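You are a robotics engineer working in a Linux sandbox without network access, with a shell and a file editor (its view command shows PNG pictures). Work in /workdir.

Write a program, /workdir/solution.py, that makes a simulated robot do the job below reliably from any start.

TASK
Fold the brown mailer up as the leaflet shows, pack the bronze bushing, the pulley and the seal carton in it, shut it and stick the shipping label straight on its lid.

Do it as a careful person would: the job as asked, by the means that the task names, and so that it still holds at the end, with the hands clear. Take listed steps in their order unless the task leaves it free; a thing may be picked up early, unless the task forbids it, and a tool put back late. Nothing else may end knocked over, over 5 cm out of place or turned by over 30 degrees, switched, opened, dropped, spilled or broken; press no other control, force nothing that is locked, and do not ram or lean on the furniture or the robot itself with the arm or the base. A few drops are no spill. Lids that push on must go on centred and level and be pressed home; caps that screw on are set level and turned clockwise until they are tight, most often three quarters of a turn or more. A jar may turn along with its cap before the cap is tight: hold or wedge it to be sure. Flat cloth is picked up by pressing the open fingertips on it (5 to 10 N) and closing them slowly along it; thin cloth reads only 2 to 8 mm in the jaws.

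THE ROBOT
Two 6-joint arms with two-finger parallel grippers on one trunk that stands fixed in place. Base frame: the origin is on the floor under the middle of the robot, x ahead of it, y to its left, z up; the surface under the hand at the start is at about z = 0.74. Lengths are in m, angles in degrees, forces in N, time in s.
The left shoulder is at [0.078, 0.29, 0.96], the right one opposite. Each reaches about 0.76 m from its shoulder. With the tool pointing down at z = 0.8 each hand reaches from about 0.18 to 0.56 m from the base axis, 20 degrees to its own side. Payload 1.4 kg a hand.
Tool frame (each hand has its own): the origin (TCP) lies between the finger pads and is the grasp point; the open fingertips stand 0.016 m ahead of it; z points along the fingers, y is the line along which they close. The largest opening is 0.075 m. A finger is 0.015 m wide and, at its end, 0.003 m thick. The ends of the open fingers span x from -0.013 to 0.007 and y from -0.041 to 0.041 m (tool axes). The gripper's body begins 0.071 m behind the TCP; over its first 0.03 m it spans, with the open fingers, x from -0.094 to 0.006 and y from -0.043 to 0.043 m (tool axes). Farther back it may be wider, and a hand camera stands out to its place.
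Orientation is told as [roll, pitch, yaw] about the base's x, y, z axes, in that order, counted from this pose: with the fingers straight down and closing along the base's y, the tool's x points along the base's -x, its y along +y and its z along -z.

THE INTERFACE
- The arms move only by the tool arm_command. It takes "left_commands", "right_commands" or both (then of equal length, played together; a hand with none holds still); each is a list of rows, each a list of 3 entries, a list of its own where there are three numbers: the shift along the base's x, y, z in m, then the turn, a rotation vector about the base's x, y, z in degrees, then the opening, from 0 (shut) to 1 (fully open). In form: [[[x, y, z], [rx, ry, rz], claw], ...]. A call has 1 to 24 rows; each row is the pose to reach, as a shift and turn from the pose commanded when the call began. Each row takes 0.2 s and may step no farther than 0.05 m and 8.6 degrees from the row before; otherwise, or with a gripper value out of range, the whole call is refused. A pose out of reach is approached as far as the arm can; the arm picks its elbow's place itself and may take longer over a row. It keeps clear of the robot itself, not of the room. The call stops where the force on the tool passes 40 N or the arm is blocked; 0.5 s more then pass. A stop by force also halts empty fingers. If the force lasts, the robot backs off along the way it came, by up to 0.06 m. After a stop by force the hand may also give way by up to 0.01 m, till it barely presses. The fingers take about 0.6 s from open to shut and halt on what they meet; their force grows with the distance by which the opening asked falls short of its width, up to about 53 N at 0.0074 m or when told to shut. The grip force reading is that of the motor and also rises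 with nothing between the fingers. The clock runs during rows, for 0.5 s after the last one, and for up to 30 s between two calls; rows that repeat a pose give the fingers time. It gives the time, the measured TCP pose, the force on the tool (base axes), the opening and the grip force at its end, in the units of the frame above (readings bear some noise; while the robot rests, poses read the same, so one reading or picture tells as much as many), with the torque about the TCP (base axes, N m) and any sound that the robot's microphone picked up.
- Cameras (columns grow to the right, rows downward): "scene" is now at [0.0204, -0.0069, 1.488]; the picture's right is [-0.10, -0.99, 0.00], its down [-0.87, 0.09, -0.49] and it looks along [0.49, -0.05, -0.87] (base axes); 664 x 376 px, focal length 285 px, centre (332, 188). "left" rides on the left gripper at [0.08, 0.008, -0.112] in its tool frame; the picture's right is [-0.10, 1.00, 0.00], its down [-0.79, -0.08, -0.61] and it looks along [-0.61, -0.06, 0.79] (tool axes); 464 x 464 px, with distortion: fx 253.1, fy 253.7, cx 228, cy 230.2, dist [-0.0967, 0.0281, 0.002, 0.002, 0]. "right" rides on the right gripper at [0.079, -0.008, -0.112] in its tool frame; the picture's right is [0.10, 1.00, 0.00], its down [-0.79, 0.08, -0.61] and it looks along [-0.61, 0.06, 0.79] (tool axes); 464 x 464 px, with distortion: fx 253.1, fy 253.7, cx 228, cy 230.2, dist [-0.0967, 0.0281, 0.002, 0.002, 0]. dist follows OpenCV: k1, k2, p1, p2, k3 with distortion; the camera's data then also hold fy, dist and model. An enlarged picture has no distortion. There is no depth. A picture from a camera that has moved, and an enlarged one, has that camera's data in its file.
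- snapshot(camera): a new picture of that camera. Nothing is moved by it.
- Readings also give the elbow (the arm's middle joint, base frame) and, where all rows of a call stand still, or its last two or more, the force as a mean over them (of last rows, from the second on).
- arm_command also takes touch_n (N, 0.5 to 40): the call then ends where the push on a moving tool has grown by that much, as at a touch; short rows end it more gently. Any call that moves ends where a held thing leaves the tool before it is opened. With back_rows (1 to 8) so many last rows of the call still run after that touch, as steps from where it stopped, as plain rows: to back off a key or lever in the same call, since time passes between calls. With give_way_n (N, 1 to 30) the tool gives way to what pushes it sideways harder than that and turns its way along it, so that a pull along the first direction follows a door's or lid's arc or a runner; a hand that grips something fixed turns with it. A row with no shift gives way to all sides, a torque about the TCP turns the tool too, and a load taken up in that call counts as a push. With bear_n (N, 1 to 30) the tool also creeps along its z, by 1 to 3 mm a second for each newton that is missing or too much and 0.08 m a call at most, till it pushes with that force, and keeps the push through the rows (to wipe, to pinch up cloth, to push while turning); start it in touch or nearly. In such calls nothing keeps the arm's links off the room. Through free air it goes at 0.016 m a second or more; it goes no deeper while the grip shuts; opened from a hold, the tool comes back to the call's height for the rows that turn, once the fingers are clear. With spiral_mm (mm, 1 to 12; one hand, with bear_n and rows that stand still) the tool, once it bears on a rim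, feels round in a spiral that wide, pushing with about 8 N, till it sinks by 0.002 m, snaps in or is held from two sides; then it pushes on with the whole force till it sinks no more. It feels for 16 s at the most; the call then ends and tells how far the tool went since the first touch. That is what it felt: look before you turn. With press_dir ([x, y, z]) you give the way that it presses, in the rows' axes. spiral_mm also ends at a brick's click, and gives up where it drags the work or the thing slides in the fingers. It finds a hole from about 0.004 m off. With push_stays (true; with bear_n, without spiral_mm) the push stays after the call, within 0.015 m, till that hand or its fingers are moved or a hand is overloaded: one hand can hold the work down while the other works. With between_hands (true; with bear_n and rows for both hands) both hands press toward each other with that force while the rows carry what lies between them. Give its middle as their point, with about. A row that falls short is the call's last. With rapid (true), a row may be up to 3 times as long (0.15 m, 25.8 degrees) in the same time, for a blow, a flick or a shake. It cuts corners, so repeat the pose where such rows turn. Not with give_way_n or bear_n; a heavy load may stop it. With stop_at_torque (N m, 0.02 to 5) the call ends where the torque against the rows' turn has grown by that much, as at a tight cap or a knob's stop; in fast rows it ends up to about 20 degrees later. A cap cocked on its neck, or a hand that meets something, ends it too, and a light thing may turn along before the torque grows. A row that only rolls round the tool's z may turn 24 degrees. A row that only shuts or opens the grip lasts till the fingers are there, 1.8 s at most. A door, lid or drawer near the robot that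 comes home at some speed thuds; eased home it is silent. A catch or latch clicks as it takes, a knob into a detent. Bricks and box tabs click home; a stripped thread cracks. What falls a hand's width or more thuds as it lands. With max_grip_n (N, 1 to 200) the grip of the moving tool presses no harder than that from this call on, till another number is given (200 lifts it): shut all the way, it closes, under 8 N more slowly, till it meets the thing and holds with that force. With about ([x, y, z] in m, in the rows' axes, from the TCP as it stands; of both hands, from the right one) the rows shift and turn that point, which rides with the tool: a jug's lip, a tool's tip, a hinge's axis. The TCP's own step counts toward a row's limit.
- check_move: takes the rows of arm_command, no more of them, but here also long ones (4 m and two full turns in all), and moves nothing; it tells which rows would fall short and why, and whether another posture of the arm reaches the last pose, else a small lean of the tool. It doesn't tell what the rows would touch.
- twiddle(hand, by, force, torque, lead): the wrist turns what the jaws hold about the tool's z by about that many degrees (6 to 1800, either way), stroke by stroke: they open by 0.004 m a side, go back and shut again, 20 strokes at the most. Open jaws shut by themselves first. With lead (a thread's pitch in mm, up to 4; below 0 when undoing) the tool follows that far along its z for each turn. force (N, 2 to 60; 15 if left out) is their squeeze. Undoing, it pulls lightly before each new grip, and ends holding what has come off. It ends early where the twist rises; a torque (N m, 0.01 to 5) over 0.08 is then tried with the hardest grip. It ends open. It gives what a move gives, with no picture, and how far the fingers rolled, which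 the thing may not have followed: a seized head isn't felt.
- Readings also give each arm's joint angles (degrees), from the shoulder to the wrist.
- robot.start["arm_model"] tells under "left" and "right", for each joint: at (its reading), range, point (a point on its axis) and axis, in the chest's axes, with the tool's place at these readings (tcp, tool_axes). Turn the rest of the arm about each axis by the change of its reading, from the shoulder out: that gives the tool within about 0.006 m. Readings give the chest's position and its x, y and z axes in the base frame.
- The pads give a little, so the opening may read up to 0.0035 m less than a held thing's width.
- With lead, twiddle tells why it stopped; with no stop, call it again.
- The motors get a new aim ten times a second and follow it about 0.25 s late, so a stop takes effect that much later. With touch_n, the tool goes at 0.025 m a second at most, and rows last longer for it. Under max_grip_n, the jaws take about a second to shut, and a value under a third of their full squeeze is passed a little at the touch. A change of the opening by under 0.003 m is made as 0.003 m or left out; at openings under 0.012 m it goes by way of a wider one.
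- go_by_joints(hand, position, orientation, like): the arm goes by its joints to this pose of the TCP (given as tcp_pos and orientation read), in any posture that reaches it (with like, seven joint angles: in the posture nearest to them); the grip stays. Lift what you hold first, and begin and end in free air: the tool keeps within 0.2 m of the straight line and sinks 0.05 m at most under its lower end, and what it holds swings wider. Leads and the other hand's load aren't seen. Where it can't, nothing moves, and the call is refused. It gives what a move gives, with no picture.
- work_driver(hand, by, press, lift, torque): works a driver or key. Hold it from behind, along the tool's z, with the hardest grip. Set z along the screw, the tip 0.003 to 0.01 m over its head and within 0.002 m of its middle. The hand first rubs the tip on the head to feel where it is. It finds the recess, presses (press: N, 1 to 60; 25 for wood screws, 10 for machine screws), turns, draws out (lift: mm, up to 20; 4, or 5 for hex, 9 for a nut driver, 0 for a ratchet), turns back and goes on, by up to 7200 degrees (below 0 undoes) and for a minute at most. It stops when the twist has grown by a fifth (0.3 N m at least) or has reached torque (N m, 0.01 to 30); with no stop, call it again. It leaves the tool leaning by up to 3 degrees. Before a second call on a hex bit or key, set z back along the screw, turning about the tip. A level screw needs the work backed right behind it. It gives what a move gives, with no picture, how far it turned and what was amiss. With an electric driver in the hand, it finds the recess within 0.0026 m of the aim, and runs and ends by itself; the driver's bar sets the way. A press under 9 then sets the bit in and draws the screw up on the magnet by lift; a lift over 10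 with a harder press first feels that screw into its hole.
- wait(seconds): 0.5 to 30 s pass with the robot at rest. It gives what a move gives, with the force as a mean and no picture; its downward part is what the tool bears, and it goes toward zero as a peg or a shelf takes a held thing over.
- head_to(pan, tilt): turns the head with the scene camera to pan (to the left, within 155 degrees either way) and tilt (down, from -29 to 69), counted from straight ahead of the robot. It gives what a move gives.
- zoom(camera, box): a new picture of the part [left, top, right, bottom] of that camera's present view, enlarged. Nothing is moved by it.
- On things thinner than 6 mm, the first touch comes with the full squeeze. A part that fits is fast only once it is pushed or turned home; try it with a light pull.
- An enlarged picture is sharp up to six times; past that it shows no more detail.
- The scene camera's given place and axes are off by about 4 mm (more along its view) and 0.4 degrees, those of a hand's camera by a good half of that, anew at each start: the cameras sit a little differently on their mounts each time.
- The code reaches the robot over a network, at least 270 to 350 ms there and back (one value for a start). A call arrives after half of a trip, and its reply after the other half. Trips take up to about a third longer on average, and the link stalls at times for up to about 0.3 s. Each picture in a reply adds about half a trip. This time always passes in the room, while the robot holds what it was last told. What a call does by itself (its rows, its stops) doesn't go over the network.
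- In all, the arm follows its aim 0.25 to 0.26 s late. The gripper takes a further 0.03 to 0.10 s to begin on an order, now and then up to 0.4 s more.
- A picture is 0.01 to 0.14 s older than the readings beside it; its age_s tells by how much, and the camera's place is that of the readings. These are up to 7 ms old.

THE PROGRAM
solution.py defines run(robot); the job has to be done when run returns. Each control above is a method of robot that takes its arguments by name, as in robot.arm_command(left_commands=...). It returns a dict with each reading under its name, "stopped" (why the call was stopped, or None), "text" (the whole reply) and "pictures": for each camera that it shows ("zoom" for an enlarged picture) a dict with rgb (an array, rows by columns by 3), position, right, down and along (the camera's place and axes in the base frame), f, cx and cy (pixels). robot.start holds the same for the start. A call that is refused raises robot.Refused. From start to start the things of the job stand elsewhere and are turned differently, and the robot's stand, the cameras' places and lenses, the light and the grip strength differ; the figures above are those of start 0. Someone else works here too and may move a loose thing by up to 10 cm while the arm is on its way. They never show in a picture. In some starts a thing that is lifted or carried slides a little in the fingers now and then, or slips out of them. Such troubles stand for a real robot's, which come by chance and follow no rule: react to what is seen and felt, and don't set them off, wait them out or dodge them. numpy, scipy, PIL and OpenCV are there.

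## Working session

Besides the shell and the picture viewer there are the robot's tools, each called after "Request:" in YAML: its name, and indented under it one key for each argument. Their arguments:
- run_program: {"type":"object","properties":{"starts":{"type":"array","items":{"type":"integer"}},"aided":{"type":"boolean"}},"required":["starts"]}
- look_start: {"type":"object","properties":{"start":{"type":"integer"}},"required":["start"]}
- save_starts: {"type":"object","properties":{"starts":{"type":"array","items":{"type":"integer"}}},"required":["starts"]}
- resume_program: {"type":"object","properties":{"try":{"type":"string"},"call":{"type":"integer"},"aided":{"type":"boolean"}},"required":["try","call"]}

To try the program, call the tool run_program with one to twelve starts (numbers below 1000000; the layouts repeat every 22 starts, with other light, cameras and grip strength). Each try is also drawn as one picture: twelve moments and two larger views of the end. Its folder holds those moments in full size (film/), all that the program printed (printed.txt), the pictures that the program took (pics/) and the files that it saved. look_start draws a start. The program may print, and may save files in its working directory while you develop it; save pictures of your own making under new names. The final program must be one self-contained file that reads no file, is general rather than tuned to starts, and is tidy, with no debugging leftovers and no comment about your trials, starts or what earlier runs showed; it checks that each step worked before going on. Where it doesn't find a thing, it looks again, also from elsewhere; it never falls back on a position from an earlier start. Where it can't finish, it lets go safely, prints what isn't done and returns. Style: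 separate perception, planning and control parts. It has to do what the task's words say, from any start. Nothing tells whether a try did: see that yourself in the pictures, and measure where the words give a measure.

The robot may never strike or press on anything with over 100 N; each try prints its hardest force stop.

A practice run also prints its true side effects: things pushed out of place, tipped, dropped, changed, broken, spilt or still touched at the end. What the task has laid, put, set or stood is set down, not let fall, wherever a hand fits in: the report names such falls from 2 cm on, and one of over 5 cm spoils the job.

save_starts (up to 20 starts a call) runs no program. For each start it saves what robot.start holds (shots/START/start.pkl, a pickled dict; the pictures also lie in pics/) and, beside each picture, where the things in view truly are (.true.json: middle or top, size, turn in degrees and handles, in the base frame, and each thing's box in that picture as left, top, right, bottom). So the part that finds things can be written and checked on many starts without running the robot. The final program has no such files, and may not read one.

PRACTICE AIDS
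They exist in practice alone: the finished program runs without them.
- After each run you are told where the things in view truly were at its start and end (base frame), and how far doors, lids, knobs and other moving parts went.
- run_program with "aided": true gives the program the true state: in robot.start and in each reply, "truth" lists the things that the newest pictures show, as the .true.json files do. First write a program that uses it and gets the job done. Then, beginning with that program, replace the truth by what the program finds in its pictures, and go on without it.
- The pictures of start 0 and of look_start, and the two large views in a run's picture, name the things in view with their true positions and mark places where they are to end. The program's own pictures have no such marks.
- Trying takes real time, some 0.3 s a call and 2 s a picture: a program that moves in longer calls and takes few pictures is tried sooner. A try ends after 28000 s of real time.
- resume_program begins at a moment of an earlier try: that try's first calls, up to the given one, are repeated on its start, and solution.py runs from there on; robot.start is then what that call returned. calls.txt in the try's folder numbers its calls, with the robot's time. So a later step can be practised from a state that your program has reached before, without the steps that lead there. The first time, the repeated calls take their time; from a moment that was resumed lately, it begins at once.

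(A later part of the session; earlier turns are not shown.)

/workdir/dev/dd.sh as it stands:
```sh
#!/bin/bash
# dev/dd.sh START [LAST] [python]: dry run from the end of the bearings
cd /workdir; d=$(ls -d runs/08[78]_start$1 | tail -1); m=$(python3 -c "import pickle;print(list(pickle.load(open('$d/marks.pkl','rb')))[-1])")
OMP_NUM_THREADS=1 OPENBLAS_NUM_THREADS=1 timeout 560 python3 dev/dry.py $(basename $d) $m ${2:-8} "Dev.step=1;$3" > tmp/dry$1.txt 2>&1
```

```bash
cd /workdir && sed -i 's#runs/08\[78\]_start\$1#runs/087_start$1#' dev/dd.sh && (dev/dd.sh 5 & dev/dd.sh 8; wait) ; cat src/70_steps.py
```

```text
# ======================================================================================
# The job, step by step
# ======================================================================================


class Job:
    def __init__(self, robot):
        self.belief = Belief()
        self.rig = Rig(robot, self.belief)
        self.eyes = Eyes(self.rig, self.belief)
        self.planner = Planner(self.rig.arms, self.belief)
        self.hands = Hands(self.rig, self.planner)
        self.label_grip = None  # how the right hand holds the label, once it does

    def steps(self):
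        return [
            ("finding the mailer, the parts and the label", self.get_bearings),
            ("laying out the blank", self.lay_out),
            ("folding the front and back walls", self.fold_walls),
            ("folding the ears", self.fold_ears),
            ("rolling the side walls", self.roll_sides),
            ("folding the tuck flap and the wings", self.fold_lid_flaps),
            ("packing the parts", self.pack),
            ("shutting the lid", self.shut),
            ("sticking the label on", self.label),
        ]

    @property
    def mailer(self):
        return self.belief.mailer()

    def achieve(self, goal, done, action, *arguments, tries=3):
        """Repeat an action, with a look at the mailer after it, till its goal is met."""
        for _ in range(tries):
            if done():
                return
            try:
                action(*arguments)
                self.hands.retire()
            except Failure as trouble:
                print(f"Trouble with {goal}: {trouble}")
                self.hands.recover()
            self.planner.target = None
            self.eyes.look()
        if not done():
            raise Failure(f"{goal} did not come right")

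    def fold(self, crease, least, action, *arguments):
        self.achieve(f"the {crease}", lambda: self.mailer.angles[crease] > least, action, *arguments)

    def confirm(self, planned):
        """Make sure, with a hand about to touch it, that the mailer lies where the plan has it."""
        self.eyes.glance()
        if not Stand.of(planned).holds(self.mailer, 0.008, 4):
            raise Failure("the mailer has been moved")

    # ---------------------------------------------------------------------- finding things

    def get_bearings(self):
        self.rig.swing({hand: [rest_aim(hand)] for hand in HANDS})
        self.eyes.find_flat_blank()
        for hand in HANDS:
            self.calibrate(hand)
        self.belief.fix_calibration()
        for name in (LABEL, *PARTS):
            self.eyes.find(name)
        self.eyes.look()

    def calibrate(self, hand):
        rig, colours = self.rig, []
        rig.swing({hand: [ready_aim(hand)]})
        for aim in calibration_aims(rig.arms[hand], rig.arms[other(hand)], self.mailer, self.belief.table, 9):
            try:
                rig.swing({hand: [aim]}, hold=3)
            except Stopped:
                rig.swing({hand: [ready_aim(hand)]}, hold=2)
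                rig.resync(hand)
                continue
            colours += filter(None, [self.eyes.calibrate_with(hand)])
            if len(colours) == 6:
                break
        rig.swing({hand: [ready_aim(hand), rest_aim(hand)]})
        if len(colours) < 3:
            raise Failure(f"the {hand} hand's camera does not find the mailer")
        self.belief.colours[hand] = Colours(*np.median(colours, axis=0))

    # ---------------------------------------------------------------------- moving the mailer

    def lay_out(self):
        goal = stand_for_walls(self.belief)
        zone = work_zone(self.belief, drag_route(self.belief, goal))
        for name in sorted(PARTS, key=lambda name: -room_from(zone, self.belief.things[name].place)):
            self.achieve(f"setting the {name} aside", lambda: self.is_aside(name, zone), self.set_aside, name, zone)
        self.drag_to(goal)

    def drag_to(self, goal):
        self.achieve("dragging the blank", lambda: goal.holds(self.mailer, 0.012, 4), self.drag_along, goal, tries=5)

    def drag_along(self, goal):
        for stand in stands_along(drag_route(self.belief, goal), 62)[1:]:
            self.drag(stand)
            if not stand.holds(self.mailer, 0.04, 20):
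                return

    def drag(self, goal, force=8.0):
        """Press two fingertips on the flat blank and lead it toward a stand."""
        rig, planned = self.rig, self.mailer

        def error():
            return goal.at(TURNING_POINT) - Stand.of(self.mailer).at(TURNING_POINT), wrap(goal.yaw - self.mailer.yaw)

        shift, swing = error()
        aims = drag_grips(planned.on_panel("bottom", *TURNING_POINT[:2] / MM, 1.4), shift, np.clip(1.3 * swing, -65, 65))
        for hand, aim in aims.items():
            self.hands.travel(hand, raised(aim, 0.06))
        self.confirm(planned)
        rig.move_together({hand: [raised(aim, 8 * MM)] for hand, aim in aims.items()}, hold=1)
        rig.move_together({hand: [aim, Aim(push=-force * UP)] for hand, aim in aims.items()}, step=5 * MM, hold=1)
        turned = 0.0
        for _ in range(3):
            shift, swing = error()
            swing = np.clip(swing, -70 - turned, 70 - turned)
            paths = drag_paths(aims, shift, swing, force)
            self.belief.expect_place(0.01, 3, goal[:2], goal.yaw)
            rig.move_together(paths, step=30 * MM, spin=8, hold=1)
            aims, turned = {hand: path[-1] for hand, path in paths.items()}, turned + swing
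            self.eyes.glance()
            if goal.holds(self.mailer, 0.008, 3) or not goal.holds(self.mailer, 0.06, 30) or abs(turned) > 65:
                break
        tips = {hand: arm.pose()[0] for hand, arm in rig.arms.items()}
        rig.move_together({hand: [Aim(tip, push=-force * UP), Aim(), Aim(tip + 0.07 * UP)] for hand, tip in tips.items()})

    def shift_to(self, stand, within=0.012):
        self.achieve("shifting the mailer", lambda: stand.holds(self.mailer, within, 4), self.shift, stand)

    def shift(self, stand):
        """Take the mailer by its front wall and slide it to a stand."""
        planned = self.mailer
        hand, aims = plan_shift(self.planner, planned, stand)
        self.hands.travel(hand, drawn_back(aims[0], 0.05))
        self.confirm(planned)
        self.rig.approach(hand, aims[0])
        self.hands.grip(hand, 15)
        self.belief.expect_place(0.01, 3, stand[:2], stand.yaw)
        if "front wall" in self.belief.springy:
            self.belief.expect({"front wall": 88})
        self.rig.move(hand, *[raised(aim, 4 * MM)._replace(width=0.0) for aim in aims], Aim(aims[-1].tip), hold=2)
        self.hands.release(hand)

    # ---------------------------------------------------------------------- folding

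    def held_stroke(self, hand, touches, spots, force, shapes=(), sequel=lambda last: []):
        """Hold the bottom down with the other hand at one of some spots. Returns the aims of a stroke."""
        planner, planned, holder = self.planner, self.mailer, other(hand)
        aims = sum(planner.stroke(hand, touches(planned), planner.idle(holder)), [])
        aim = planner.hold(holder, [planned.at(*spot, 2.8) for spot in spots], force,
                           [planned] + [planned.folded(folds) for folds in shapes], planner.swept(hand, aims + sequel(aims[-1])))
        self.hands.hover(holder, aim)
        self.confirm(planned)
        self.hands.hold_down(holder, aim, force)
        self.eyes.glance()
        return planner.stroke(hand, touches(self.mailer))

    def bend_up(self, crease):
        """Give a flat flap enough of a bend for a finger to get under it."""
        rig, planned, down = self.rig, self.mailer, -PINCH_FORCE * UP
        hand, pinch = plan_pinch(self.planner, planned, crease)
        self.hands.travel(hand, pinch.hovering())
        self.confirm(planned)
        pinch = pinch._replace(hinge=pinch.hinge + self.mailer.origin - planned.origin)
        wide = min(pinch.length + 0.014, JAW_SPAN)
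        inward = -pinch.outward * (wide - pinch.length) / 2
        rig.move(hand, pinch.aim(-3, wide, inward + 6 * MM * UP), hold=2)
        rig.settle(hand)
        rig.move(hand, pinch.aim(-3, wide, inward), Aim(push=down), step=3 * MM, hold=1)
        self.belief.expect({crease: 0.42 * (pinch.tilt - 6)})
        width = self.hands.grip(hand, 12, 0.02, down)
        inward = inward + pinch.outward * (wide - width) / 2
        if width < pinch.length - 0.012:
            raise Failure("the finger missed the flap's edge")
        lift = [pinch.aim(tilt, width, inward, down)._replace(width=None) for tilt in np.linspace(0, pinch.tilt, 6)]
        rig.move(hand, *lift, spin=8, hold=1, may_slip=1)
        tip, axes = rig.arms[hand].pose()
        parting = pinch.aim(pinch.tilt, wide).tip - pinch.aim(pinch.tilt, rig.arms[hand].width).tip
        rig.move(hand, Aim(tip + parting, axes, wide, down), step=3 * MM, hold=1, max_grip_n=200)
        self.hands.gripping.discard(hand)
        rig.move(hand, *self.hands.ease(hand), pinch.leaving())

    def fold_walls(self):
        self.fold("tuck flap", 12, self.bend_up, "tuck flap")
        self.fold("front wall", 10, self.bend_up, "front wall")
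        self.fold("back wall", 74, self.raise_back_wall)
        self.fold("front wall", 74, self.raise_front_wall)

    def raise_back_wall(self):
        if self.mailer.angles["back wall"] < 25:
            self.drag_to(stand_for_walls(self.belief))
        spots = [(x, -24) for x in (-20, 0, 20)]
        phases = self.held_stroke("left", back_wall_touches, spots, 20, [{"back wall": 160, "lid": -58}])
        rest = {"back wall": 92, "lid": -23, "tuck flap": 20, "left back ear": -38, "right back ear": -40}
        self.raise_wall("left", "back wall", phases, rest, self.mailer.way(-0.07, 0, 0.01))

    def raise_front_wall(self):
        spots = itertools.product((-70, -58), (24, 31))
        shapes = [{"front wall": angle} for angle in (75, 100, 130)] + [{"front wall": 158, "left front ear": -75, "right front ear": -75}]
        phases = self.held_stroke("right", front_wall_touches, spots, 22, shapes)
        self.raise_wall("right", "front wall", phases, {"front wall": 96, "left front ear": -42, "right front ear": -42})

    def raise_wall(self, hand, wall, phases, rest, away=None):
        """Swing a wall up and press it far past upright, against its ears, till the crease has set."""
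        rig, mailer = self.rig, self.mailer
        entry, lift, swing, crease = phases
        self.hands.enter(hand, entry)
        self.belief.expect(rest)
        if lift:
            rig.move(hand, lift[0], step=8 * MM, hold=2)
            rig.move(hand, *lift[1:], step=9 * MM)
        offset = self.hands.follow(hand, swing)
        for aim, force in zip(crease, (12, 18, 20)):
            toward = unit(aim.push)
            offset = offset - toward * (offset @ toward)
            rig.move(hand, aim._replace(tip=aim.tip + offset, push=force * toward), step=8 * MM, hold=2)
        for force in (24, 28, 32):
            rig.wait(2)
            if fold_reached(mailer, wall, rig.arms[hand].pose()[0]) > 158:
                break
            rig.move(hand, Aim(push=force * toward), hold=1)
        rig.wait(6)
        self.hands.retrace(hand, swing + crease, away)
        self.hands.let_go(other(hand))

    def fold_ears(self):
        for side, end in itertools.product(HANDS, ("back", "front")):
            self.fold(f"{side} {end} ear", 80, self.fold_ear, side, end)

    def fold_ear(self, side, end):
        self.shift_to(stand_for_sides(self.belief), 0.02)
        self.achieve(f"easing the {end} wall", lambda: self.mailer.angles[end + " wall"] < 91, self.nudge, side, end, 55, 48, 74)
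        entry, fold = self.held_stroke(side, lambda mailer: ear_touches(mailer, side, end), far_spots(side), 15)
        self.hands.enter(side, entry)
        self.belief.expect({f"{side} {end} ear": 95, end + " wall": 78})
        self.hands.follow(side, fold, stride=6, limit=0.0)
        self.rig.wait(1)
        self.hands.retrace(side, fold[-7:])
        self.hands.let_go(other(side))

    def nudge(self, hand, end, x, height, goal):
        entry, push = self.held_stroke(hand, lambda mailer: nudge_touches(mailer, end, SIGN[hand] * x, height, goal), far_spots(hand), 12)
        self.hands.enter(hand, entry)
        self.belief.expect({end + " wall": goal})
        self.rig.move(hand, *push, step=5 * MM, hold=2)
        self.hands.retrace(hand, entry[-1:] + push[:1])
        self.hands.let_go(other(hand))

    def set_wall_upright(self, end):
        if self.mailer.angles[end + " wall"] > 90:
            self.nudge("right", end, 55, 48, 86)
        else:
            self.nudge("right", end, *((82, 35, 93) if end == "back" else (35, 45, 93)))

    def roll_sides(self):
        for side in ("right", "left"):
            self.achieve(f"the {side} side wall", lambda: self.is_rolled(side), self.roll, side)
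        self.belief.hold_fast({"front wall": 90, "back wall": 90})

    def is_rolled(self, side):
        return side + " outer wall" not in self.belief.springy and self.mailer.angles[side + " outer wall"] > 80

    def roll(self, side):
        """Stand a side up, roll its end over the ears and push it down inside till its tabs click."""
        rig, hands, angles = self.rig, self.hands, self.mailer.angles
        inside = angles[side + " outer wall"] > 80 and angles[side + " wall top"] + angles[side + " inner wall"] > 140
        self.shift_to(stand_for_sides(self.belief), 0.02)
        if not inside and not self.is_rolled(other(side)):
            for end in ("back", "front"):
                self.achieve(f"righting the {end} wall", lambda: 83 < self.mailer.angles[end + " wall"] < 97, self.set_wall_upright, end)
        if angles[side + " outer wall"] < 8:
            self.shift_to(stand_for_sides(self.belief), 0.02)
            self.fold(side + " inner wall", 9, self.bend_up, side + " inner wall")
        touches = (lambda mailer: astride_touches(self.planner, mailer, side)) if inside else (lambda mailer: roll_touches(self.planner, mailer, side))
        entry, lift = self.held_stroke(side, touches, far_spots(side), 20, sequel=lambda last: sum(roll_jaws(self.mailer, side, last), []))
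        over, level, down, out = roll_jaws(self.mailer, side, lift[-1])
        clicks = rig.clicks
        try:
            if inside:
                hands.enter(side, [out[0]._replace(width=0.045), level[0]._replace(push=NO_PUSH, width=0.045)])
            else:
                hands.enter(side, entry)
                self.belief.expect(side_chain(side, 45, 25, 35))
                rig.move(side, lift[0], step=8 * MM, hold=1)
                hands.follow(side, lift[1:], stride=3, limit=0.0, step=12 * MM)
                rig.move(side, *over, hold=1)
                hands.follow(side, level, step=4 * MM)
            self.belief.expect({**rolled_side(side), **side_chain(side, 90, 75, 103)})
            hands.follow(side, down, stride=2, limit=0.0, step=5 * MM)
            self.latch(side, lambda: rig.clicks > clicks)
        finally:
            if rig.clicks > clicks:
                self.belief.hold_fast(rolled_side(side))
        hands.open(side, 0.03)
        rig.move(side, *out, may_slip=3)
        hands.let_go(other(side))

    def latch(self, hand, clicked):
        """Squeeze the foot of a doubled side wall, then stroke down along it with a light grip, till it clicks."""
        rig, arm = self.rig, self.rig.arms[hand]

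        def sink(forces):
            for force in forces:
                if not clicked() and arm.pose()[0][2] > TABLE_Z + 0.011:
                    rig.move(hand, Aim(np.r_[arm.aim().tip[:2], TABLE_Z + 7 * MM], push=-force * UP), step=4 * MM, hold=1, may_slip=3)

        sink((4, 8))
        self.hands.grip(hand, 25)
        for force in (11, 15, 18):
            if not clicked():
                rig.move(hand, Aim(width=0.02), Aim(np.r_[arm.pose()[0][:2], TABLE_Z + 0.026]), step=6 * MM, hold=1, may_slip=3, max_grip_n=200)
                self.hands.grip(hand, force)
                sink((force - 3, force + 3, force + 8))

    def hold_front_wall(self, hand, others):
        planned = self.mailer
        aim = plan_wall_hold(self.planner, planned, hand, others)
        self.hands.hover(hand, aim)
        self.confirm(planned)
        self.hands.holder = hand
        self.rig.approach(hand, aim._replace(push=NO_PUSH))
        self.hands.grip(hand, 30)
        self.rig.move(hand, Aim(push=aim.push), hold=1)
        self.eyes.glance()

    def fold_lid_flaps(self):
        self.fold("tuck flap", 60, self.fold_tuck_flap)
        for side in HANDS:
            self.fold(side + " lid wing", 82, self.fold_wing, side)

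    def fold_tuck_flap(self, hand="left"):
        self.shift_to(stand_for_lid(self.belief), 0.02)
        rig, planner, holder = self.rig, self.planner, other(hand)
        self.hold_front_wall(holder, planner.swept(hand, plan_tuck(planner, self.mailer, hand, planner.idle(holder))))
        coming, first, *bend, last = plan_tuck(planner, self.mailer, hand, None)
        self.hands.enter(hand, [coming._replace(width=0.04), first._replace(width=0.04)])
        self.belief.expect({"tuck flap": 71, "lid": -35})
        self.hands.grip(hand, 25)
        bend = [aim._replace(width=None) for aim in bend]
        rig.move(hand, *bend, spin=7, hold=5)
        rig.move(hand, *bend[-2:-4:-1], last._replace(width=None), spin=7, hold=1)
        self.hands.release(hand, 0.03)
        self.hands.release(holder)

    def fold_wing(self, side):
        self.shift_to(stand_for_lid(self.belief), 0.02)
        planner, holder = self.planner, other(side)
        self.hold_front_wall(holder, planner.swept(side, sum(planner.stroke(side, wing_touches(self.mailer, side), planner.idle(holder)), [])))
        entry, fold = planner.stroke(side, wing_touches(self.mailer, side))
        self.hands.enter(side, entry)
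        self.belief.expect({side + " lid wing": 93, "lid": -39, "tuck flap": None})
        self.hands.follow(side, fold, stride=2, limit=0.008)
        self.hands.retrace(side, fold[-9:])
        self.hands.release(holder)

    # ---------------------------------------------------------------------- the parts

    def is_aside(self, name, zone):
        """Whether a part is out of the way and can be taken with a nearly upright hand."""
        place = self.belief.things[name].place
        return room_from(zone, place) > 0.045 and np.hypot(*(place - CHAINS["left"].base)[:2]) < 0.55

    def set_aside(self, name, zone):
        self.eyes.find(name)
        self.carry(name, parking_places(self.belief, zone, name)[:3], 0.03, 0.035)
        self.hands.retire()
        self.eyes.find(name)

    def pack(self):
        for name in PARTS:
            self.achieve(f"packing the {name}", lambda: is_packed(self.belief.things[name], self.mailer), self.pack_part, name, tries=4)

    def pack_part(self, name):
        if not is_packed(self.eyes.find(name), self.mailer):
            self.shift_to(stand_for_lid(self.belief), 0.025)
            self.carry(name, [self.mailer.at(SLOTS[name], y, 2.8) for y in (-8, -4, 0, 4, 8)], 0.004, 0.1)
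            self.hands.retire()
            self.eyes.find(name)

    def carry(self, name, places, opening, height):
        """Take a part with the left hand and set it down at one of some places, coming down from a height."""
        rig, hands, arm = self.rig, self.hands, self.rig.arms["left"]
        self.planner.target, planned, sighting = name, self.mailer, self.belief.things[name]
        take, put, width = plan_carry(self.planner, name, places, opening)
        hands.travel("left", drawn_back(take, 0.08)._replace(width=JAW_SPAN), hold=3)
        near = self.eyes.sight_from("left", name, sighting.place, 0.03)
        if near is None or np.linalg.norm(near.place - sighting.place) > 0.02 or name == CARTON and abs(sin(near.yaw - sighting.yaw)) > 0.25:
            raise Failure(f"the {name} has been moved")
        take = take._replace(tip=take.tip + near.place - sighting.place, width=JAW_SPAN)
        rig.approach("left", raised(take, 0.012))
        rig.move("left", raised(take, -3 * MM)._replace(push=-2 * UP), step=4 * MM, hold=2)
        rig.move("left", Aim(arm.pose()[0] + MM * UP))
        if abs(hands.grip("left", 10 if name == CARTON else 200) - width) > 9 * MM:
            raise Failure(f"the {name} is not square in the grip")
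        try:
            rig.move("left", Aim(take.tip + 0.01 * UP), Aim(take.tip + 0.035 * UP), step=10 * MM, hold=1)
            if abs(arm.width - width) > 5 * MM:
                raise Failure(f"the {name} is not square in the grip")
            hands.travel("left", self.above(put, height))
            if height > 0.05:
                self.confirm(planned)
            self.set_down(put, height, width)
        except Failure:
            if "left" in hands.gripping and arm.width > width - 0.01:
                hands.back_out("left")
                hands.travel("left", self.above(take, 0.035))
                self.set_down(take, 0.035, width)
            raise
        self.belief.things[name] = sighting._replace(place=min(places, key=lambda place: np.linalg.norm(place - put.tip)))

    @staticmethod
    def above(aim, height):
        """An aim some way up, half along the tool's lean, with the fingers left as they are."""
        slope = aim.axes[:, 2] * [0.5, 0.5, 1] / aim.axes[2, 2]
        return Aim(aim.tip + height * slope, aim.axes)

    def set_down(self, aim, height, width):
        rig = self.rig
        rig.approach("left", self.above(aim, 0.6 * height))
        if rig.arms["left"].width < width - 0.01:
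            raise Failure("the part has slipped out")
        rig.move("left", Aim(aim.tip + 0.01 * UP), hold=1)
        rig.move("left", Aim(aim.tip), step=4 * MM, hold=1, may_slip=1)
        self.hands.open("left", rig.arms["left"].width + (0.009 if height > 0.05 else 0.025))
        rig.move("left", self.above(aim, max(height, 0.05)))

    # ---------------------------------------------------------------------- the lid and the label

    def shut(self):
        self.achieve("the lid", lambda: self.mailer.angles["lid"] > 82 and "lid" not in self.belief.springy, self.shut_lid)

    def shut_lid(self):
        if self.mailer.angles["lid"] < 68:
            self.swing_lid_down()
            self.hands.retire()
            self.eyes.look(polish=False)
        if self.mailer.angles["lid"] > 62:
            self.press_lid()

    def swing_lid_down(self):
        rig, planned = self.rig, self.mailer
        hand, aims = plan_shut(self.planner, planned)
        self.hands.travel(hand, drawn_back(aims[0], 0.04))
        self.confirm(planned)
        rig.approach(hand, drawn_back(aims[0], 0.012))
        self.belief.expect({"lid": 78, "tuck flap": 100})
        rig.move(hand, *aims[:3], step=10 * MM, hold=1, may_slip=3)
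        self.hands.follow(hand, aims[3:], limit=0.0, step=8 * MM)
        rig.move(hand, Aim(), raised(Aim(aims[-1].tip), 8 * MM), hold=2, may_slip=3)
        rig.move(hand, raised(Aim(aims[-1].tip), 0.08), may_slip=3)

    def press_lid(self, hand="left"):
        entry, push = self.planner.stroke(hand, press_touches(self.mailer))
        self.hands.enter(hand, entry)
        self.hands.follow(hand, push, limit=0.0, step=5 * MM)
        self.rig.wait(2)
        felt = (self.rig.arms[hand].pose()[0][2] - TABLE_Z) / MM
        self.hands.let_go(hand)
        self.belief.expect({"lid": 88})
        self.hands.retire()
        self.eyes.look(polish=False)
        if felt < LID_TOP + 6 and self.mailer.angles["lid"] > 78:
            self.belief.hold_fast({"lid": 90, "tuck flap": 90, "left lid wing": 90, "right lid wing": 90})

    def label(self):
        self.achieve("taking the label", lambda: self.label_grip is not None, self.take_label)
        self.hands.travel("right", raised(laying(self.mailer, *self.label_grip)[0], 0.05))
        self.eyes.glance()
        self.lay_label(laying(self.mailer, *self.label_grip))
        self.dab_label()
        self.hands.retire()
        self.eyes.look()
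        goal = label_place(self.mailer)
        label = self.eyes.spot(LABEL, goal.place)
        if label.quality < 0.5 or abs(sin(label.yaw - goal.yaw)) > sin(6) or np.linalg.norm(label.place - goal.place) > 0.015:
            raise Failure("the label is not straight on the lid")

    def take_label(self):
        """Grip the edge that stands out of the feeder and peel the label off its liner."""
        rig, hands = self.rig, self.hands
        self.planner.target, label = LABEL, self.eyes.find(LABEL)
        take, grip = plan_label(self.planner, self.mailer)
        hands.travel("right", raised(drawn_back(take, 0.03), 0.05))
        if np.linalg.norm(self.eyes.spot(LABEL, label.place).place - label.place) > 0.01:
            raise Failure("the label has been moved")
        rig.move("right", drawn_back(take, 0.035), hold=2)
        rig.approach("right", take)
        hands.grip("right", 20)
        peeled = take.tip + turn(UP, label.yaw) @ [0, 0.019, 0.046]
        rig.move("right", Aim(peeled), Aim(peeled + 0.04 * UP), step=4 * MM, hold=1)
        hands.retire()
        if self.eyes.spot(LABEL, label.place, 0.03).quality > 0.6:
            raise Failure("the label has stayed in its feeder")
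        self.label_grip = grip

    def lay_label(self, aims):
        """Lay the label down from its far edge, hold it there and slip the fingers off."""
        rig, hands, mailer = self.rig, self.hands, self.mailer
        rig.approach("right", raised(aims[0], 8 * MM))
        for aim in aims:
            rig.move("right", aim, step=4 * MM, hold=2, may_slip=1)
        press = self.planner.hold("left", [mailer.at(LABEL_X + x, 22, LID_TOP) for x in (-20, -10, 0)], 6, [mailer], None)
        hands.hover("left", press)
        hands.hold_down("left", press, 6)
        rig.move("right", Aim(aims[-1].tip + 4 * MM * UP), may_slip=1)
        hands.open("right", 0.012)
        rig.move("right", *slipping_off(mailer, aims[-1]), step=6 * MM, hold=1)
        hands.let_go("left")
        hands.travel("left", rest_aim("left"))
        hands.retire()

    def dab_label(self):
        self.eyes.glance()
        aims = dabs(self.planner, self.mailer)
        self.hands.hover("left", aims[0])
        for aim in aims:
            self.rig.move("left", raised(aim, 0.012))
            self.rig.move("left", aim, Aim(push=-5 * UP), Aim(push=-5 * UP), Aim(push=-5 * UP), Aim(), raised(aim, 0.012), step=6 * MM)
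        self.hands.let_go("left")


def run(robot):
    job = Job(robot)
    steps = job.steps()
    for number, (_, step) in enumerate(steps):
        try:
            step()
        except Failure as trouble:
            job.hands.recover()
            print(f"Stopped: {trouble}. Not done: {', '.join(name for name, _ in steps[number:])}.")
            return
    print("The mailer is folded, packed, shut and labelled.")
```

```bash
cd /workdir && cat src/64_folds.py
```

```text
# ======================================================================================
# Planning: the folds
#
# Card springs back about half way, so every crease is bent nearly flat onto itself.
# Places on the card are given in mm of the flat blank.
# ======================================================================================

SIGN = {"left": -1, "right": 1, "front": -1, "back": 1}


def far_spots(side):
    """Where the bottom may be held down while the other hand works at one side."""
    return [(-SIGN[side] * x, y) for x in (60, 40, 20) for y in (-15, 15)]


def touch_on(mailer, panel, spot, folds, force=0.0, shapes=None):
    """A touch on a panel's outer face when the mailer has some other folds; shapes are what to keep off."""
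    shape = mailer.folded(folds)
    mailers = [shape] if shapes is None else [mailer.folded(other_folds) for other_folds in shapes]
    return Touch(shape.on_panel(panel, *spot, -1.4), mailers, shape.face(panel), force)


def coming_to(touch, far=0.07):
    """Touches that bring the tool along its length to a first one."""
    return [touch._replace(back=far * share, force=0.0) for share in (1, 0.65, 0.35, 0.15, 0)]


class Pinch(NamedTuple):
    """One finger stands on a crease, the other takes the flat flap's edge and lifts it as the tool tilts."""
    hinge: np.ndarray
    outward: np.ndarray
    length: float
    axes: np.ndarray
    tilt: float

    def aim(self, tilt, width, shift=NO_PUSH, push=NO_PUSH):
        rotation = turn(np.cross(self.outward, UP), tilt)
        return Aim(self.hinge + shift + rotation @ self.outward * width / 2, rotation @ self.axes, width, push)

    def hovering(self):
        return drawn_back(self.aim(0, JAW_SPAN, -0.007 * self.outward), 0.045)

    def leaving(self):
        return self.aim(25, self.length, 0.06 * UP)._replace(width=None)


PINCH_FORCE = 22.0
PINCHES = {  # spots on the crease, the way to the flap's edge, the flap's length
    "tuck flap": ([(-30, 214.2), (0, 214.2), (30, 214.2)], (0, 1), 57.6),
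    "front wall": ([(-40, -51.7), (40, -51.7)], (0, -1), 62.9),
    "left inner wall": ([(-163, -28), (-163, 28)], (-1, 0), 62.6),
    "right inner wall": ([(163, -28), (163, 28)], (1, 0), 62.6),
}


def plan_pinch(planner, mailer, crease):
    """The hand and the pinch with which a flat flap is best bent up."""
    spots, outward, length = PINCHES[crease]
    outward = mailer.way(*outward, 0)
    along, options = np.cross(outward, UP), []
    for tilt, hand in itertools.product((36, 44, 52), HANDS):
        ways = list(itertools.product(spots, (-1, 1), range(-30, 46, 10)))
        pinches = [Pinch(mailer.at(*spot, 2.8), outward, length * MM, leaning(side * along, lean, side * along), tilt) for spot, side, lean in ways]
        cost, number = planner.choose(
            hand, [[pinch.hovering()] + [pinch.aim(a, pinch.length + 4 * MM, 4 * MM * UP, -PINCH_FORCE * UP) for a in (-3, 20, tilt)] for pinch in pinches],
            [[mailer.folded({crease: a})] for a in (0, 0, 17, tilt - 3)], planner.idle(other(hand)),
            np.array([(way[2] / 30) ** 2 + 2000 * max(planner.belief.table.front + 0.015 - pinch.hinge[0], 0) for way, pinch in zip(ways, pinches)]),
        )
        options.append((cost + (52 - tilt) / 6, hand, pinches[number]))
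    return best_option(options)


def best_option(options):
    """The hand and the plan of the cheapest of some options."""
    cost, hand, plan = min(options, key=lambda option: option[0])
    require_room(hand, cost)
    return hand, plan


def back_wall_touches(mailer):
    """Entry, lift, swing and over-bending: the finger goes under the tuck flap and the lid to the wall."""
    start, lid, tuck = (mailer.angles[crease] for crease in ("back wall", "lid", "tuck flap"))
    brushed = {"left lid wing": 25, "left back ear": 25}

    def arc(angle):
        shape = {"back wall": max(angle, start), "lid": min(lid, 90 - angle), **(brushed if angle < 120 and start < 25 else {})}
        return touch_on(mailer, "back wall", (-72, 106), {"back wall": angle}, 0.025 * angle + 0.2, [shape])

    entry, lift = coming_to(arc(min(start - 14, 50))), []
    if start < 25:
        entry = coming_to(Touch(mailer.at(-90, 262, 6), [mailer]), 0.05)[::4]
        lift = [Touch(mailer.at(-64, 260, 6), [mailer])] + [
            touch_on(mailer, "tuck flap", (-60, 252), {"back wall": a, "lid": 0.45 * a, "tuck flap": tuck + a, **brushed}, 0.3) for a in (10, 20, 30)
        ] + [touch_on(mailer, "lid", (-70, 165), {"back wall": 42, "lid": 12, **brushed}, 0.7)]
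    return [entry, lift, [arc(a) for a in (55, 70, 90, 110, 130)], [arc(a) for a in (140, 150, 158)]]


def front_wall_touches(mailer):
    """Entry, lift, swing and over-bending of the front wall."""
    start = mailer.angles["front wall"]

    def arc(angle):
        ears = {side + " front ear": np.interp(angle, [134, 160], [0, -75]) for side in HANDS}
        shape = {"front wall": max(np.interp(angle, [30, 75, 180], [50, 75, 180]), start), **ears}
        return touch_on(mailer, "front wall", (10, -103), {"front wall": angle}, 0.026 * angle + 0.2, [shape])

    entry, lift = coming_to(arc(min(start - 14, 50))), []
    if start < 40:
        edge = -BOTTOM_Y - 63 * cos(start)
        entry = coming_to(Touch(mailer.at(10, edge - 12, 7), [mailer]), 0.05)[::4]
        lift = [Touch(mailer.at(10, edge + 10, 8), [mailer.folded({"front wall": 40})], mailer.way(0, 1, 0), 0.5), arc(30), arc(45)]
    return [entry, lift, [arc(a) for a in (60, 75, 90, 110, 130)], [arc(a) for a in (140, 150, 158)]]


def fold_reached(mailer, crease, tip):
    """The angle at which fingertips on its outer face hold a wall."""
    panel = PANELS[crease]
    rotation, shift = mailer.frames[panel.parent]
    arm = (tip - shift) @ rotation - panel.pivot
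    out = arm @ np.cross(UP, panel.axis)
    return (np.arctan2(arm[2], out) / DEG + 90) % 360 - 90 + 7 * MM / np.hypot(arm[2], out) / DEG


def nudge_touches(mailer, end, x, height, goal):
    """Entry and push that set the front or the back wall at an angle; friction then holds it there."""
    wall = end + " wall"
    start = mailer.angles[wall]
    way = np.sign(goal - start)

    def touch(angle, force=0.0):
        shape = mailer.folded({wall: angle})
        place = shape.on_panel(wall, x, SIGN[end] * (BOTTOM_Y + height), -1.4 * way)
        return Touch(place, [shape if way * (angle - start) > 0 else mailer], way * shape.face(wall), force)

    return [coming_to(touch(start - 14 * way), 0.05), [touch(start), touch((start + goal) / 2), touch(goal, 1.0)]]


def ear_touches(mailer, side, end):
    """Entry and fold of an ear."""
    ear, wall = f"{side} {end} ear", end + " wall"
    start, upright = mailer.angles[ear], mailer.angles[wall]

    def spot(out, up):
        return SIGN[side] * (90 + out), SIGN[end] * (BOTTOM_Y + up)

    first, second = (
        touch_on(mailer, ear, spot(out, 17), {ear: start - behind}, 0.0, [{}, {ear: start - give, wall: upright - 4}])
        for behind, out, give in ((38, 50, 10), (22, 42, 0))
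    )
    fold = [second]
    for angle in np.linspace(start - 4, 168, int((168 - start) / 15) + 2):
        ahead = {ear: angle + np.interp(angle, [0, 70], [25, 0])}
        swayed = {**ahead, wall: np.interp(angle, [0, 50, 110, 150], [upright, 93, 93, 78])}
        force = (0.45 * max(angle, 0) + 6) / 36 * (angle > start)
        place = spot(36, np.interp(angle, [0, 90, 150], [17, 30, 20]))
        fold.append(touch_on(mailer, ear, place, {ear: angle}, force, [ahead, swayed] if angle > 0 else [ahead]))
    return [coming_to(first), fold]


ROLL_Y = -22


def side_chain(side, outer, top, inner):
    return {side + " outer wall": outer, side + " wall top": top, side + " inner wall": inner}


def rolled_side(side):
    return {**side_chain(side, 90, 89, 91), side + " front ear": 90, side + " back ear": 90}


def roll_touches(planner, mailer, side):
    """Entry under the side's bent end, and the lift that stands the side up with its end hooked inward."""
    sign, inner = SIGN[side], side + " inner wall"
    inward, outer = mailer.way(-sign, 0, 0), mailer.angles[side + " outer wall"]
    bent = mailer.angles[inner] + mailer.angles[side + " wall top"]
    lift = []
    for *folds, spot in ((6, 2, bent + 8, 45), (14, 4, bent + 10, 45), (24, 7, 30, 44), (36, 10, 32, 41), (48, 12, 34, 37),
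                         (60, 14, 36, 32), (70, 16, 36, 27), (80, 19, 36, 22), (88, 22, 36, 18)):
        if folds[0] > min(outer, 75) + 3:
            shape = side_chain(side, *folds[:2], folds[2] + np.interp(folds[0], [6, 40], [20, 0]))
            lift.append(touch_on(mailer, inner, (sign * (163 + spot), ROLL_Y), side_chain(side, *folds), 40 / spot, [shape]))
    if outer < 8:
        edge, sloping = 163 + 62.6 * cos(bent), ATTITUDES[ATTITUDES[:, :, 2] @ inward > sin(30)]
        entry = coming_to(Touch(mailer.at(sign * (edge + 10), ROLL_Y, 7), [mailer], inward, attitudes=sloping), 0.05)[::2]
        under = mailer.at(sign * (edge - np.interp(bent, [12, 25], [5, 13])), ROLL_Y, 7)
        lift = [Touch(under, [mailer.folded(side_chain(side, 0, 0, bent + 8))], inward)] + lift
        lift[:4] = [touch._replace(attitudes=sloping) for touch in lift[:4]]
    else:
        first = touch_on(mailer, inner, (sign * 198, ROLL_Y), {})
        entry = coming_to(first._replace(place=first.place - 0.012 * first.toward), 0.05)[::2]
        lift = [first] + lift
    lift[-1] = lift[-1]._replace(attitudes=astride_attitudes(planner, mailer, side))
    return [entry, lift]


def astride_attitudes(planner, mailer, side):
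    """The attitudes in which the jaws fit over a rolled side wall."""
    astride = np.array([mailer.tool((0, -sin(lean), cos(lean)), (0, camera, 0)) for lean in (0, 7, 14) for camera in (-1, 1)])
    tips = np.tile(mailer.at(SIGN[side] * 90, ROLL_Y, 24), (len(astride), 1))
    costs = planner.costs(side, tips, astride, 0.016, [mailer.folded(rolled_side(side))], planner.idle(other(side)))[0]
    return astride[costs <= costs.min() + 2]


def astride_touches(planner, mailer, side):
    """No entry and no lift, but a place over a side wall that is rolled already."""
    return [[], [Touch(mailer.at(SIGN[side] * 90, ROLL_Y, 90), [mailer], attitudes=astride_attitudes(planner, mailer, side))]]


def roll_jaws(mailer, side, last):
    """From the lift's last aim: opening over the hooked end, pressing it level, and taking it down inside."""
    sign = SIGN[side]

    def jaws(inner, height, outer, inward=0.0, down=0.0):
        return Aim(mailer.at(sign * (inner + outer) / 2, ROLL_Y, height), last.axes, (outer - inner) * MM, mailer.way(-sign * inward, 0, -down))

    x, _, z = (last.tip - mailer.origin) @ mailer.axes / MM * [sign, 1, 1]
    over = [jaws(x, z, x + width, 1.5, 2) for width in (12, 24, 36)]
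    level = [jaws(78, 76, 112, 1.5, 4), jaws(78, 69, 112, 1.5, 5), jaws(77, 62, 112, 1.5, 5)]
    down = [jaws(72, 54, 110, 0, 3), jaws(68, 44, 108, 0, 2), jaws(68, 30, 104, 0, 2), jaws(68, 18, 101, 0, 2), jaws(68, 9, 100, 0, 3), jaws(72, 8, 100, 0, 2)]
    return over, level, down, [jaws(74, 95, 104)]


def wall_grip(mailer, x, camera, lean, push=NO_PUSH):
    """Open jaws astride the front wall."""
    return Aim(mailer.at(x, -BOTTOM_Y, 40), mailer.tool((sin(lean), 0, cos(lean)), (camera, 0, 0)), 0.04, push)


def plan_shift(planner, mailer, stand):
    """The hand and the aims that take the mailer to a stand by its front wall."""
    swing, start = wrap(stand.yaw - mailer.yaw), mailer.folded({"front wall": 90})
    stages = [start.moved(mailer.origin[:2] + share * (stand[:2] - mailer.origin[:2]), mailer.yaw + share * swing)
              for share in np.linspace(0, 1, int(abs(swing) / 10) + 2)]
    sequences = [[wall_grip(stage, *way) for stage in stages] for way in itertools.product((-40, -25, 25, 40), (-1, 1), (-35, -20, 0, 20, 35))]
    options = []
    for hand in HANDS:
        cost, number = planner.choose(hand, sequences, [[stage] for stage in stages], planner.idle(other(hand)))
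        options.append((cost, hand, sequences[number]))
    return best_option(options)


def plan_wall_hold(planner, mailer, hand, others):
    """A grip on the front wall that keeps the box still while the other hand works at the lid."""
    force = 10.0 if mailer.at(0, -BOTTOM_Y, 0)[0] > planner.belief.table.front else 2.0
    grips = [wall_grip(mailer, SIGN[hand] * x, camera, SIGN[hand] * lean, -force * UP)
             for x, camera, lean in itertools.product((28, 45), (-1, 1), (0, 12, 24, 36))]
    cost, number = planner.choose(hand, [[grip._replace(width=0.03), clear_of(grip)] for grip in grips], [[mailer]] * 2, others)
    require_room(hand, cost, 600)
    return grips[number]


def plan_tuck(planner, mailer, hand, others, top=138):
    """Aims for the jaws on the tuck flap's edge: coming, over-bending it against the lid, letting go."""
    tuck, lid = mailer.angles["tuck flap"], mailer.angles["lid"]
    stages = [mailer.folded({"tuck flap": tuck + share * (top - tuck), "lid": lid + min(1, 1.3 * share) * (-72 - lid)})
              for share in np.linspace(0, 1, 9)]
    stages = stages[:1] + stages + [mailer.folded({"tuck flap": 0.53 * (top - 6), "lid": lid - 3})]

    def sequence(x, camera, slant):
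        aims = []
        for number, stage in enumerate(stages):
            flap = stage.frames["tuck flap"][0]
            out, across = flap @ [sin(slant), cos(slant), 0], flap @ [cos(slant), -sin(slant), 0]
            tip = stage.on_panel("tuck flap", x, 247.8) + (0.035 * out if number == 0 else 0)
            push = -stage.face("lid") * 0.5 * np.clip(number - 1, 0, 5) if number < len(stages) - 1 else NO_PUSH
            aims.append(Aim(tip, tool_axes(-out, camera * across), 0.03 if number < 2 else 0.006, push))
        return aims

    sequences = [sequence(SIGN[hand] * x, camera, SIGN[hand] * slant)
                 for x, camera, slant in itertools.product((-15, 0, 20), (-1, 1), (30, 38, 45, 52, 60))]
    cost, number = planner.choose(hand, sequences, [[stage] for stage in stages], others)
    require_room(hand, cost)
    return sequences[number]


def wing_touches(mailer, side):
    """Entry behind a wing of the open lid, and its fold, during which the lid sways."""
    sign, wing = SIGN[side], side + " lid wing"
    start, lid = mailer.angles[wing], min(mailer.angles["lid"], -10)
    steep = np.array([mailer.tool((sign * np.tan(out * DEG), np.tan(back * DEG), 1), (-sign * cos(roll), -sin(roll), 0))
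                      for out, back, roll in itertools.product((8, 12, 16), (0, 4, 8), range(0, 91, 10))])
    first, second = (
        Touch(mailer.at(sign * 113, 64 - 70 * sin(angle), 82), [mailer.folded({"lid": angle})], mailer.way(0, -1, 0), attitudes=steep)
        for angle in (lid, (lid - 10) / 2)
    )
    stages = [(angle, np.interp(angle - start, [0, 17, 50, 85, 135], [-10, -13, -17, -22, -32])) for angle in np.linspace(start, 135, 9)]
    fold = [second]
    for angle, sway in stages + [(150, -36), (163, -43), (172, -50), (172, -54)]:
        out = np.interp(angle, [20, 100], [30, 41])
        touch = touch_on(mailer, wing, (sign * (82 + out), np.interp(angle, [8, 70], [137, 160])), {wing: angle, "lid": sway},
                         (0.4 * max(angle, 0) + 30) / out * (angle > start), [{wing: angle + np.interp(angle, [0, 70], [25, 0]), "lid": sway}])
        fold.append(touch._replace(attitudes=steep if angle < 55 else None))
    return [coming_to(first), fold]


def astride_lid(mailer, camera, lean, lid, tuck, tuck_force=0.0, lid_force=0.0):
    """One fingertip on the tuck flap and the other on the lid."""
    shape = mailer.folded({"lid": lid, "tuck flap": tuck})
    down_flap = np.interp(lid, [0, 30, 66, 72, 80, 90], [24, 36, 35, 26, 12, -5])
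    front = shape.on_panel("tuck flap", 0, 214.2 + down_flap, -1.4 - np.interp(lid, [70, 78], [0, 5]))
    rear, least = shape.on_panel("lid", 0, 168.6, -1.4), np.interp(lid, [0, 30, 31], [10, 0, -30])
    if rear[2] < front[2] + 0.058 * sin(least):
        rear = front + 0.058 * mailer.way(0, cos(least), sin(least))
    across = mailer.way(1, 0, 0)
    along = np.cross(unit(rear - front), across)
    axes = tool_axes(along * cos(lean) - across * sin(lean), camera * (across * cos(lean) + along * sin(lean)))
    return Aim((front + rear) / 2, axes, np.linalg.norm(rear - front), tuck_force * shape.face("tuck flap") + lid_force * shape.face("lid"))


def plan_shut(planner, mailer):
    """The hand and the aims that swing the lid down while they steer the tuck flap in behind the front wall."""
    lid, tuck = mailer.angles["lid"], mailer.angles["tuck flap"]
    stages = [(-12, tuck, 0.3, 0), (5, tuck + 3, 0.5, 0), (18, tuck + 8, 1, 0), (29, 84, 2, 0), (37, 92, 2.8, 0), (44, 101, 3.2, 1),
              (50, 108, 3.5, 2.5), (54, 112, 3.5, 3), (59, 112, 3.5, 3), (64, 110, 3.5, 3), (69, 106, 3, 4), (74, 102, 1, 4.5), (82, 97, 0, 5)]
    stages = [(lid, tuck, 0, 0)] + [stage for stage in stages if stage[0] > min(lid + 8, 50)]
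    shapes = [[mailer.folded({"lid": stage[0], "tuck flap": stage[1]})] for stage in stages]
    ways = list(itertools.product((-1, 1), (-30, -20, -10, 0, 10, 20, 30)))
    sequences = [[astride_lid(mailer, *way, *stage) for stage in stages] for way in ways]
    loose = [[aim._replace(tip=aim.tip + 4 * MM * UP, width=aim.width + 4 * MM, push=NO_PUSH) for aim in aims[::3]] for aims in sequences]
    options = []
    for hand in HANDS:
        cost, number = planner.choose(hand, loose, shapes[::3], planner.idle(other(hand)), np.array([(lean / 30) ** 2 for _, lean in ways]))
        options.append((cost, hand, sequences[number]))
    return best_option(options)


def press_touches(mailer):
    """Entry and push that press the nearly shut lid home."""
    lid = min(mailer.angles["lid"], 80)
    first = touch_on(mailer, "lid", (0, 200), {"lid": lid - 8}, shapes=[{}])
    push = [touch_on(mailer, "lid", (0, 200), {"lid": angle, "tuck flap": 182 - angle}, force) for angle, force in ((lid, 1), (84, 4), (90, 10))]
    return [coming_to(first, 0.04)[::2], push]


# ======================================================================================
# Planning: the parts and the label
# ======================================================================================

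SLOTS = {CARTON: -5, PULLEY: 47, BUSHING: -57}  # where the parts lie along the box, in mm


class Carry(NamedTuple):
    take: Aim
    put: Aim
    width: float


def part_grips(places, headings, lean, width):
    """Grips on a part that lies at places, with the wrist and the camera leaning toward headings."""
    grips = []
    for place, heading in itertools.product(places, headings):
        axes = leaning((cos(heading), sin(heading)), lean, (cos(heading), sin(heading)))
        grips.append(Aim(place + 8 * MM * axes[:, 2] * [1, 1, 0] + (2 + 7 * sin(lean)) * MM * UP, axes, width))
    return grips


def plan_carry(planner, name, places, opening):
    """How the left hand takes a part and sets it down at one of some places, leaning as little as it can."""
    sighting, mailer, options = planner.belief.things[name], planner.belief.mailer(), []
    ways = [(np.arange(0, 360, 15), 2 * SHAPES[name][:, 0].max())]
    if name == CARTON:
        ways = [(sighting.yaw + np.array([0, 180]), 0.04), (sighting.yaw + np.array([90, 270]), 0.05)]
    for lean, (headings, width) in itertools.product((0, 12, 20, 28, 36, 44, 50), ways):
        takes, puts = part_grips([sighting.place], headings, lean, 0.07), part_grips(places, range(0, 360, 10), lean, width + opening)
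        take_cost, take = planner.choose("left", [[raised(aim, 3 * MM), drawn_back(aim, 0.08)] for aim in takes], [[mailer]] * 2)
        if take_cost < 1000:
            put_cost, put = planner.choose("left", [[raised(aim, 2 * MM), drawn_back(aim, 0.08)] for aim in puts], [[mailer]] * 2)
            options.append((take_cost + put_cost + (lean / 8) ** 2, "left", Carry(takes[take], puts[put], width)))
    return best_option(options or [(np.inf, "left", None)])[1]


def is_packed(sighting, mailer):
    return (np.abs((sighting.place - mailer.origin) @ mailer.axes)[:2] < [0.08, 0.045]).all()


LID_TOP = 66.0
LABEL_X = 20.0  # the label's middle lies so far to the right on the lid
LABEL_STRIP = 70 / 3  # the label bends in about so many mm


def label_grip(label, along, free, skew, lean, camera):
    """The grip on a label's near edge when a line across it lies flat and some length of it rises to the fingertips."""
    slope = turn(UP, label.yaw) @ turn((1, 0, 0), lean - 90)
    axes = tool_axes(slope @ [sin(skew), cos(skew), 0], camera * slope @ [cos(skew), -sin(skew), 0])
    return Aim(label.at((0, along * MM, 0)) - free * MM * slope[:, 1], axes, 0.03)


def label_place(mailer):
    return Sighting(mailer.at(LABEL_X, 0, LID_TOP), mailer.yaw, 1.0)


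def laying(mailer, skew, lean, camera):
    """Aims that lay the label on the lid from its far edge on."""
    return [label_grip(label_place(mailer), 35 - n * LABEL_STRIP, 57 - n * LABEL_STRIP, skew, lean, camera)._replace(width=0.0) for n in range(3)]


def slipping_off(mailer, last):
    """Aims that draw the opened fingers off the laid label's near edge."""
    return [last._replace(tip=last.tip + mailer.way(*way), width=0.012) for way in ((0, -0.03, 0.016), (0.03, -0.03, 0.04))]


def dabs(planner, mailer):
    """Aims with which the left fingertips press the label on all over."""
    places = [mailer.at(LABEL_X + x, y, LID_TOP) for x, y in ((0, 0), (24, 22), (24, -2), (24, -25), (0, -25), (-24, -25), (-24, -2), (-24, 22))]
    axes = planner.hold("left", places[1:2], 5, [mailer], None).axes
    return [Aim(tips_for(Touch(place, None, -UP), axes), axes, 0.0) for place in places]


def plan_label(planner, mailer):
    """The right hand's grip on the label in its feeder, and the skew, lean and camera side for laying it."""
    label, options = planner.belief.things[LABEL], []
    for skew, camera in itertools.product((0, -10, 10, -20, 20, -30, 30), (1, -1)):
        leans = np.array([45, 52, 60])
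        takes = [label_grip(label, -22, 0, skew, lean, camera) for lean in leans]
        take_cost, take = planner.choose("right", [[aim, drawn_back(aim, 0.04), raised(aim, 0.06)] for aim in takes], [[mailer]] * 3, None, (leans - 45) / 10)
        lays = [[raised(aim, 6 * MM) for aim in laying(mailer, skew, lean, camera)] for lean in leans]
        lays = [aims + slipping_off(mailer, aims[-1]) for aims in lays]
        lay_cost, lay = planner.choose("right", lays, [[mailer]] * 5, None, np.abs(leans - 52) / 10)
        options.append((take_cost + lay_cost + (skew / 12) ** 2, "right", (takes[take], (skew, leans[lay], camera))))
    return best_option(options)[1]
```

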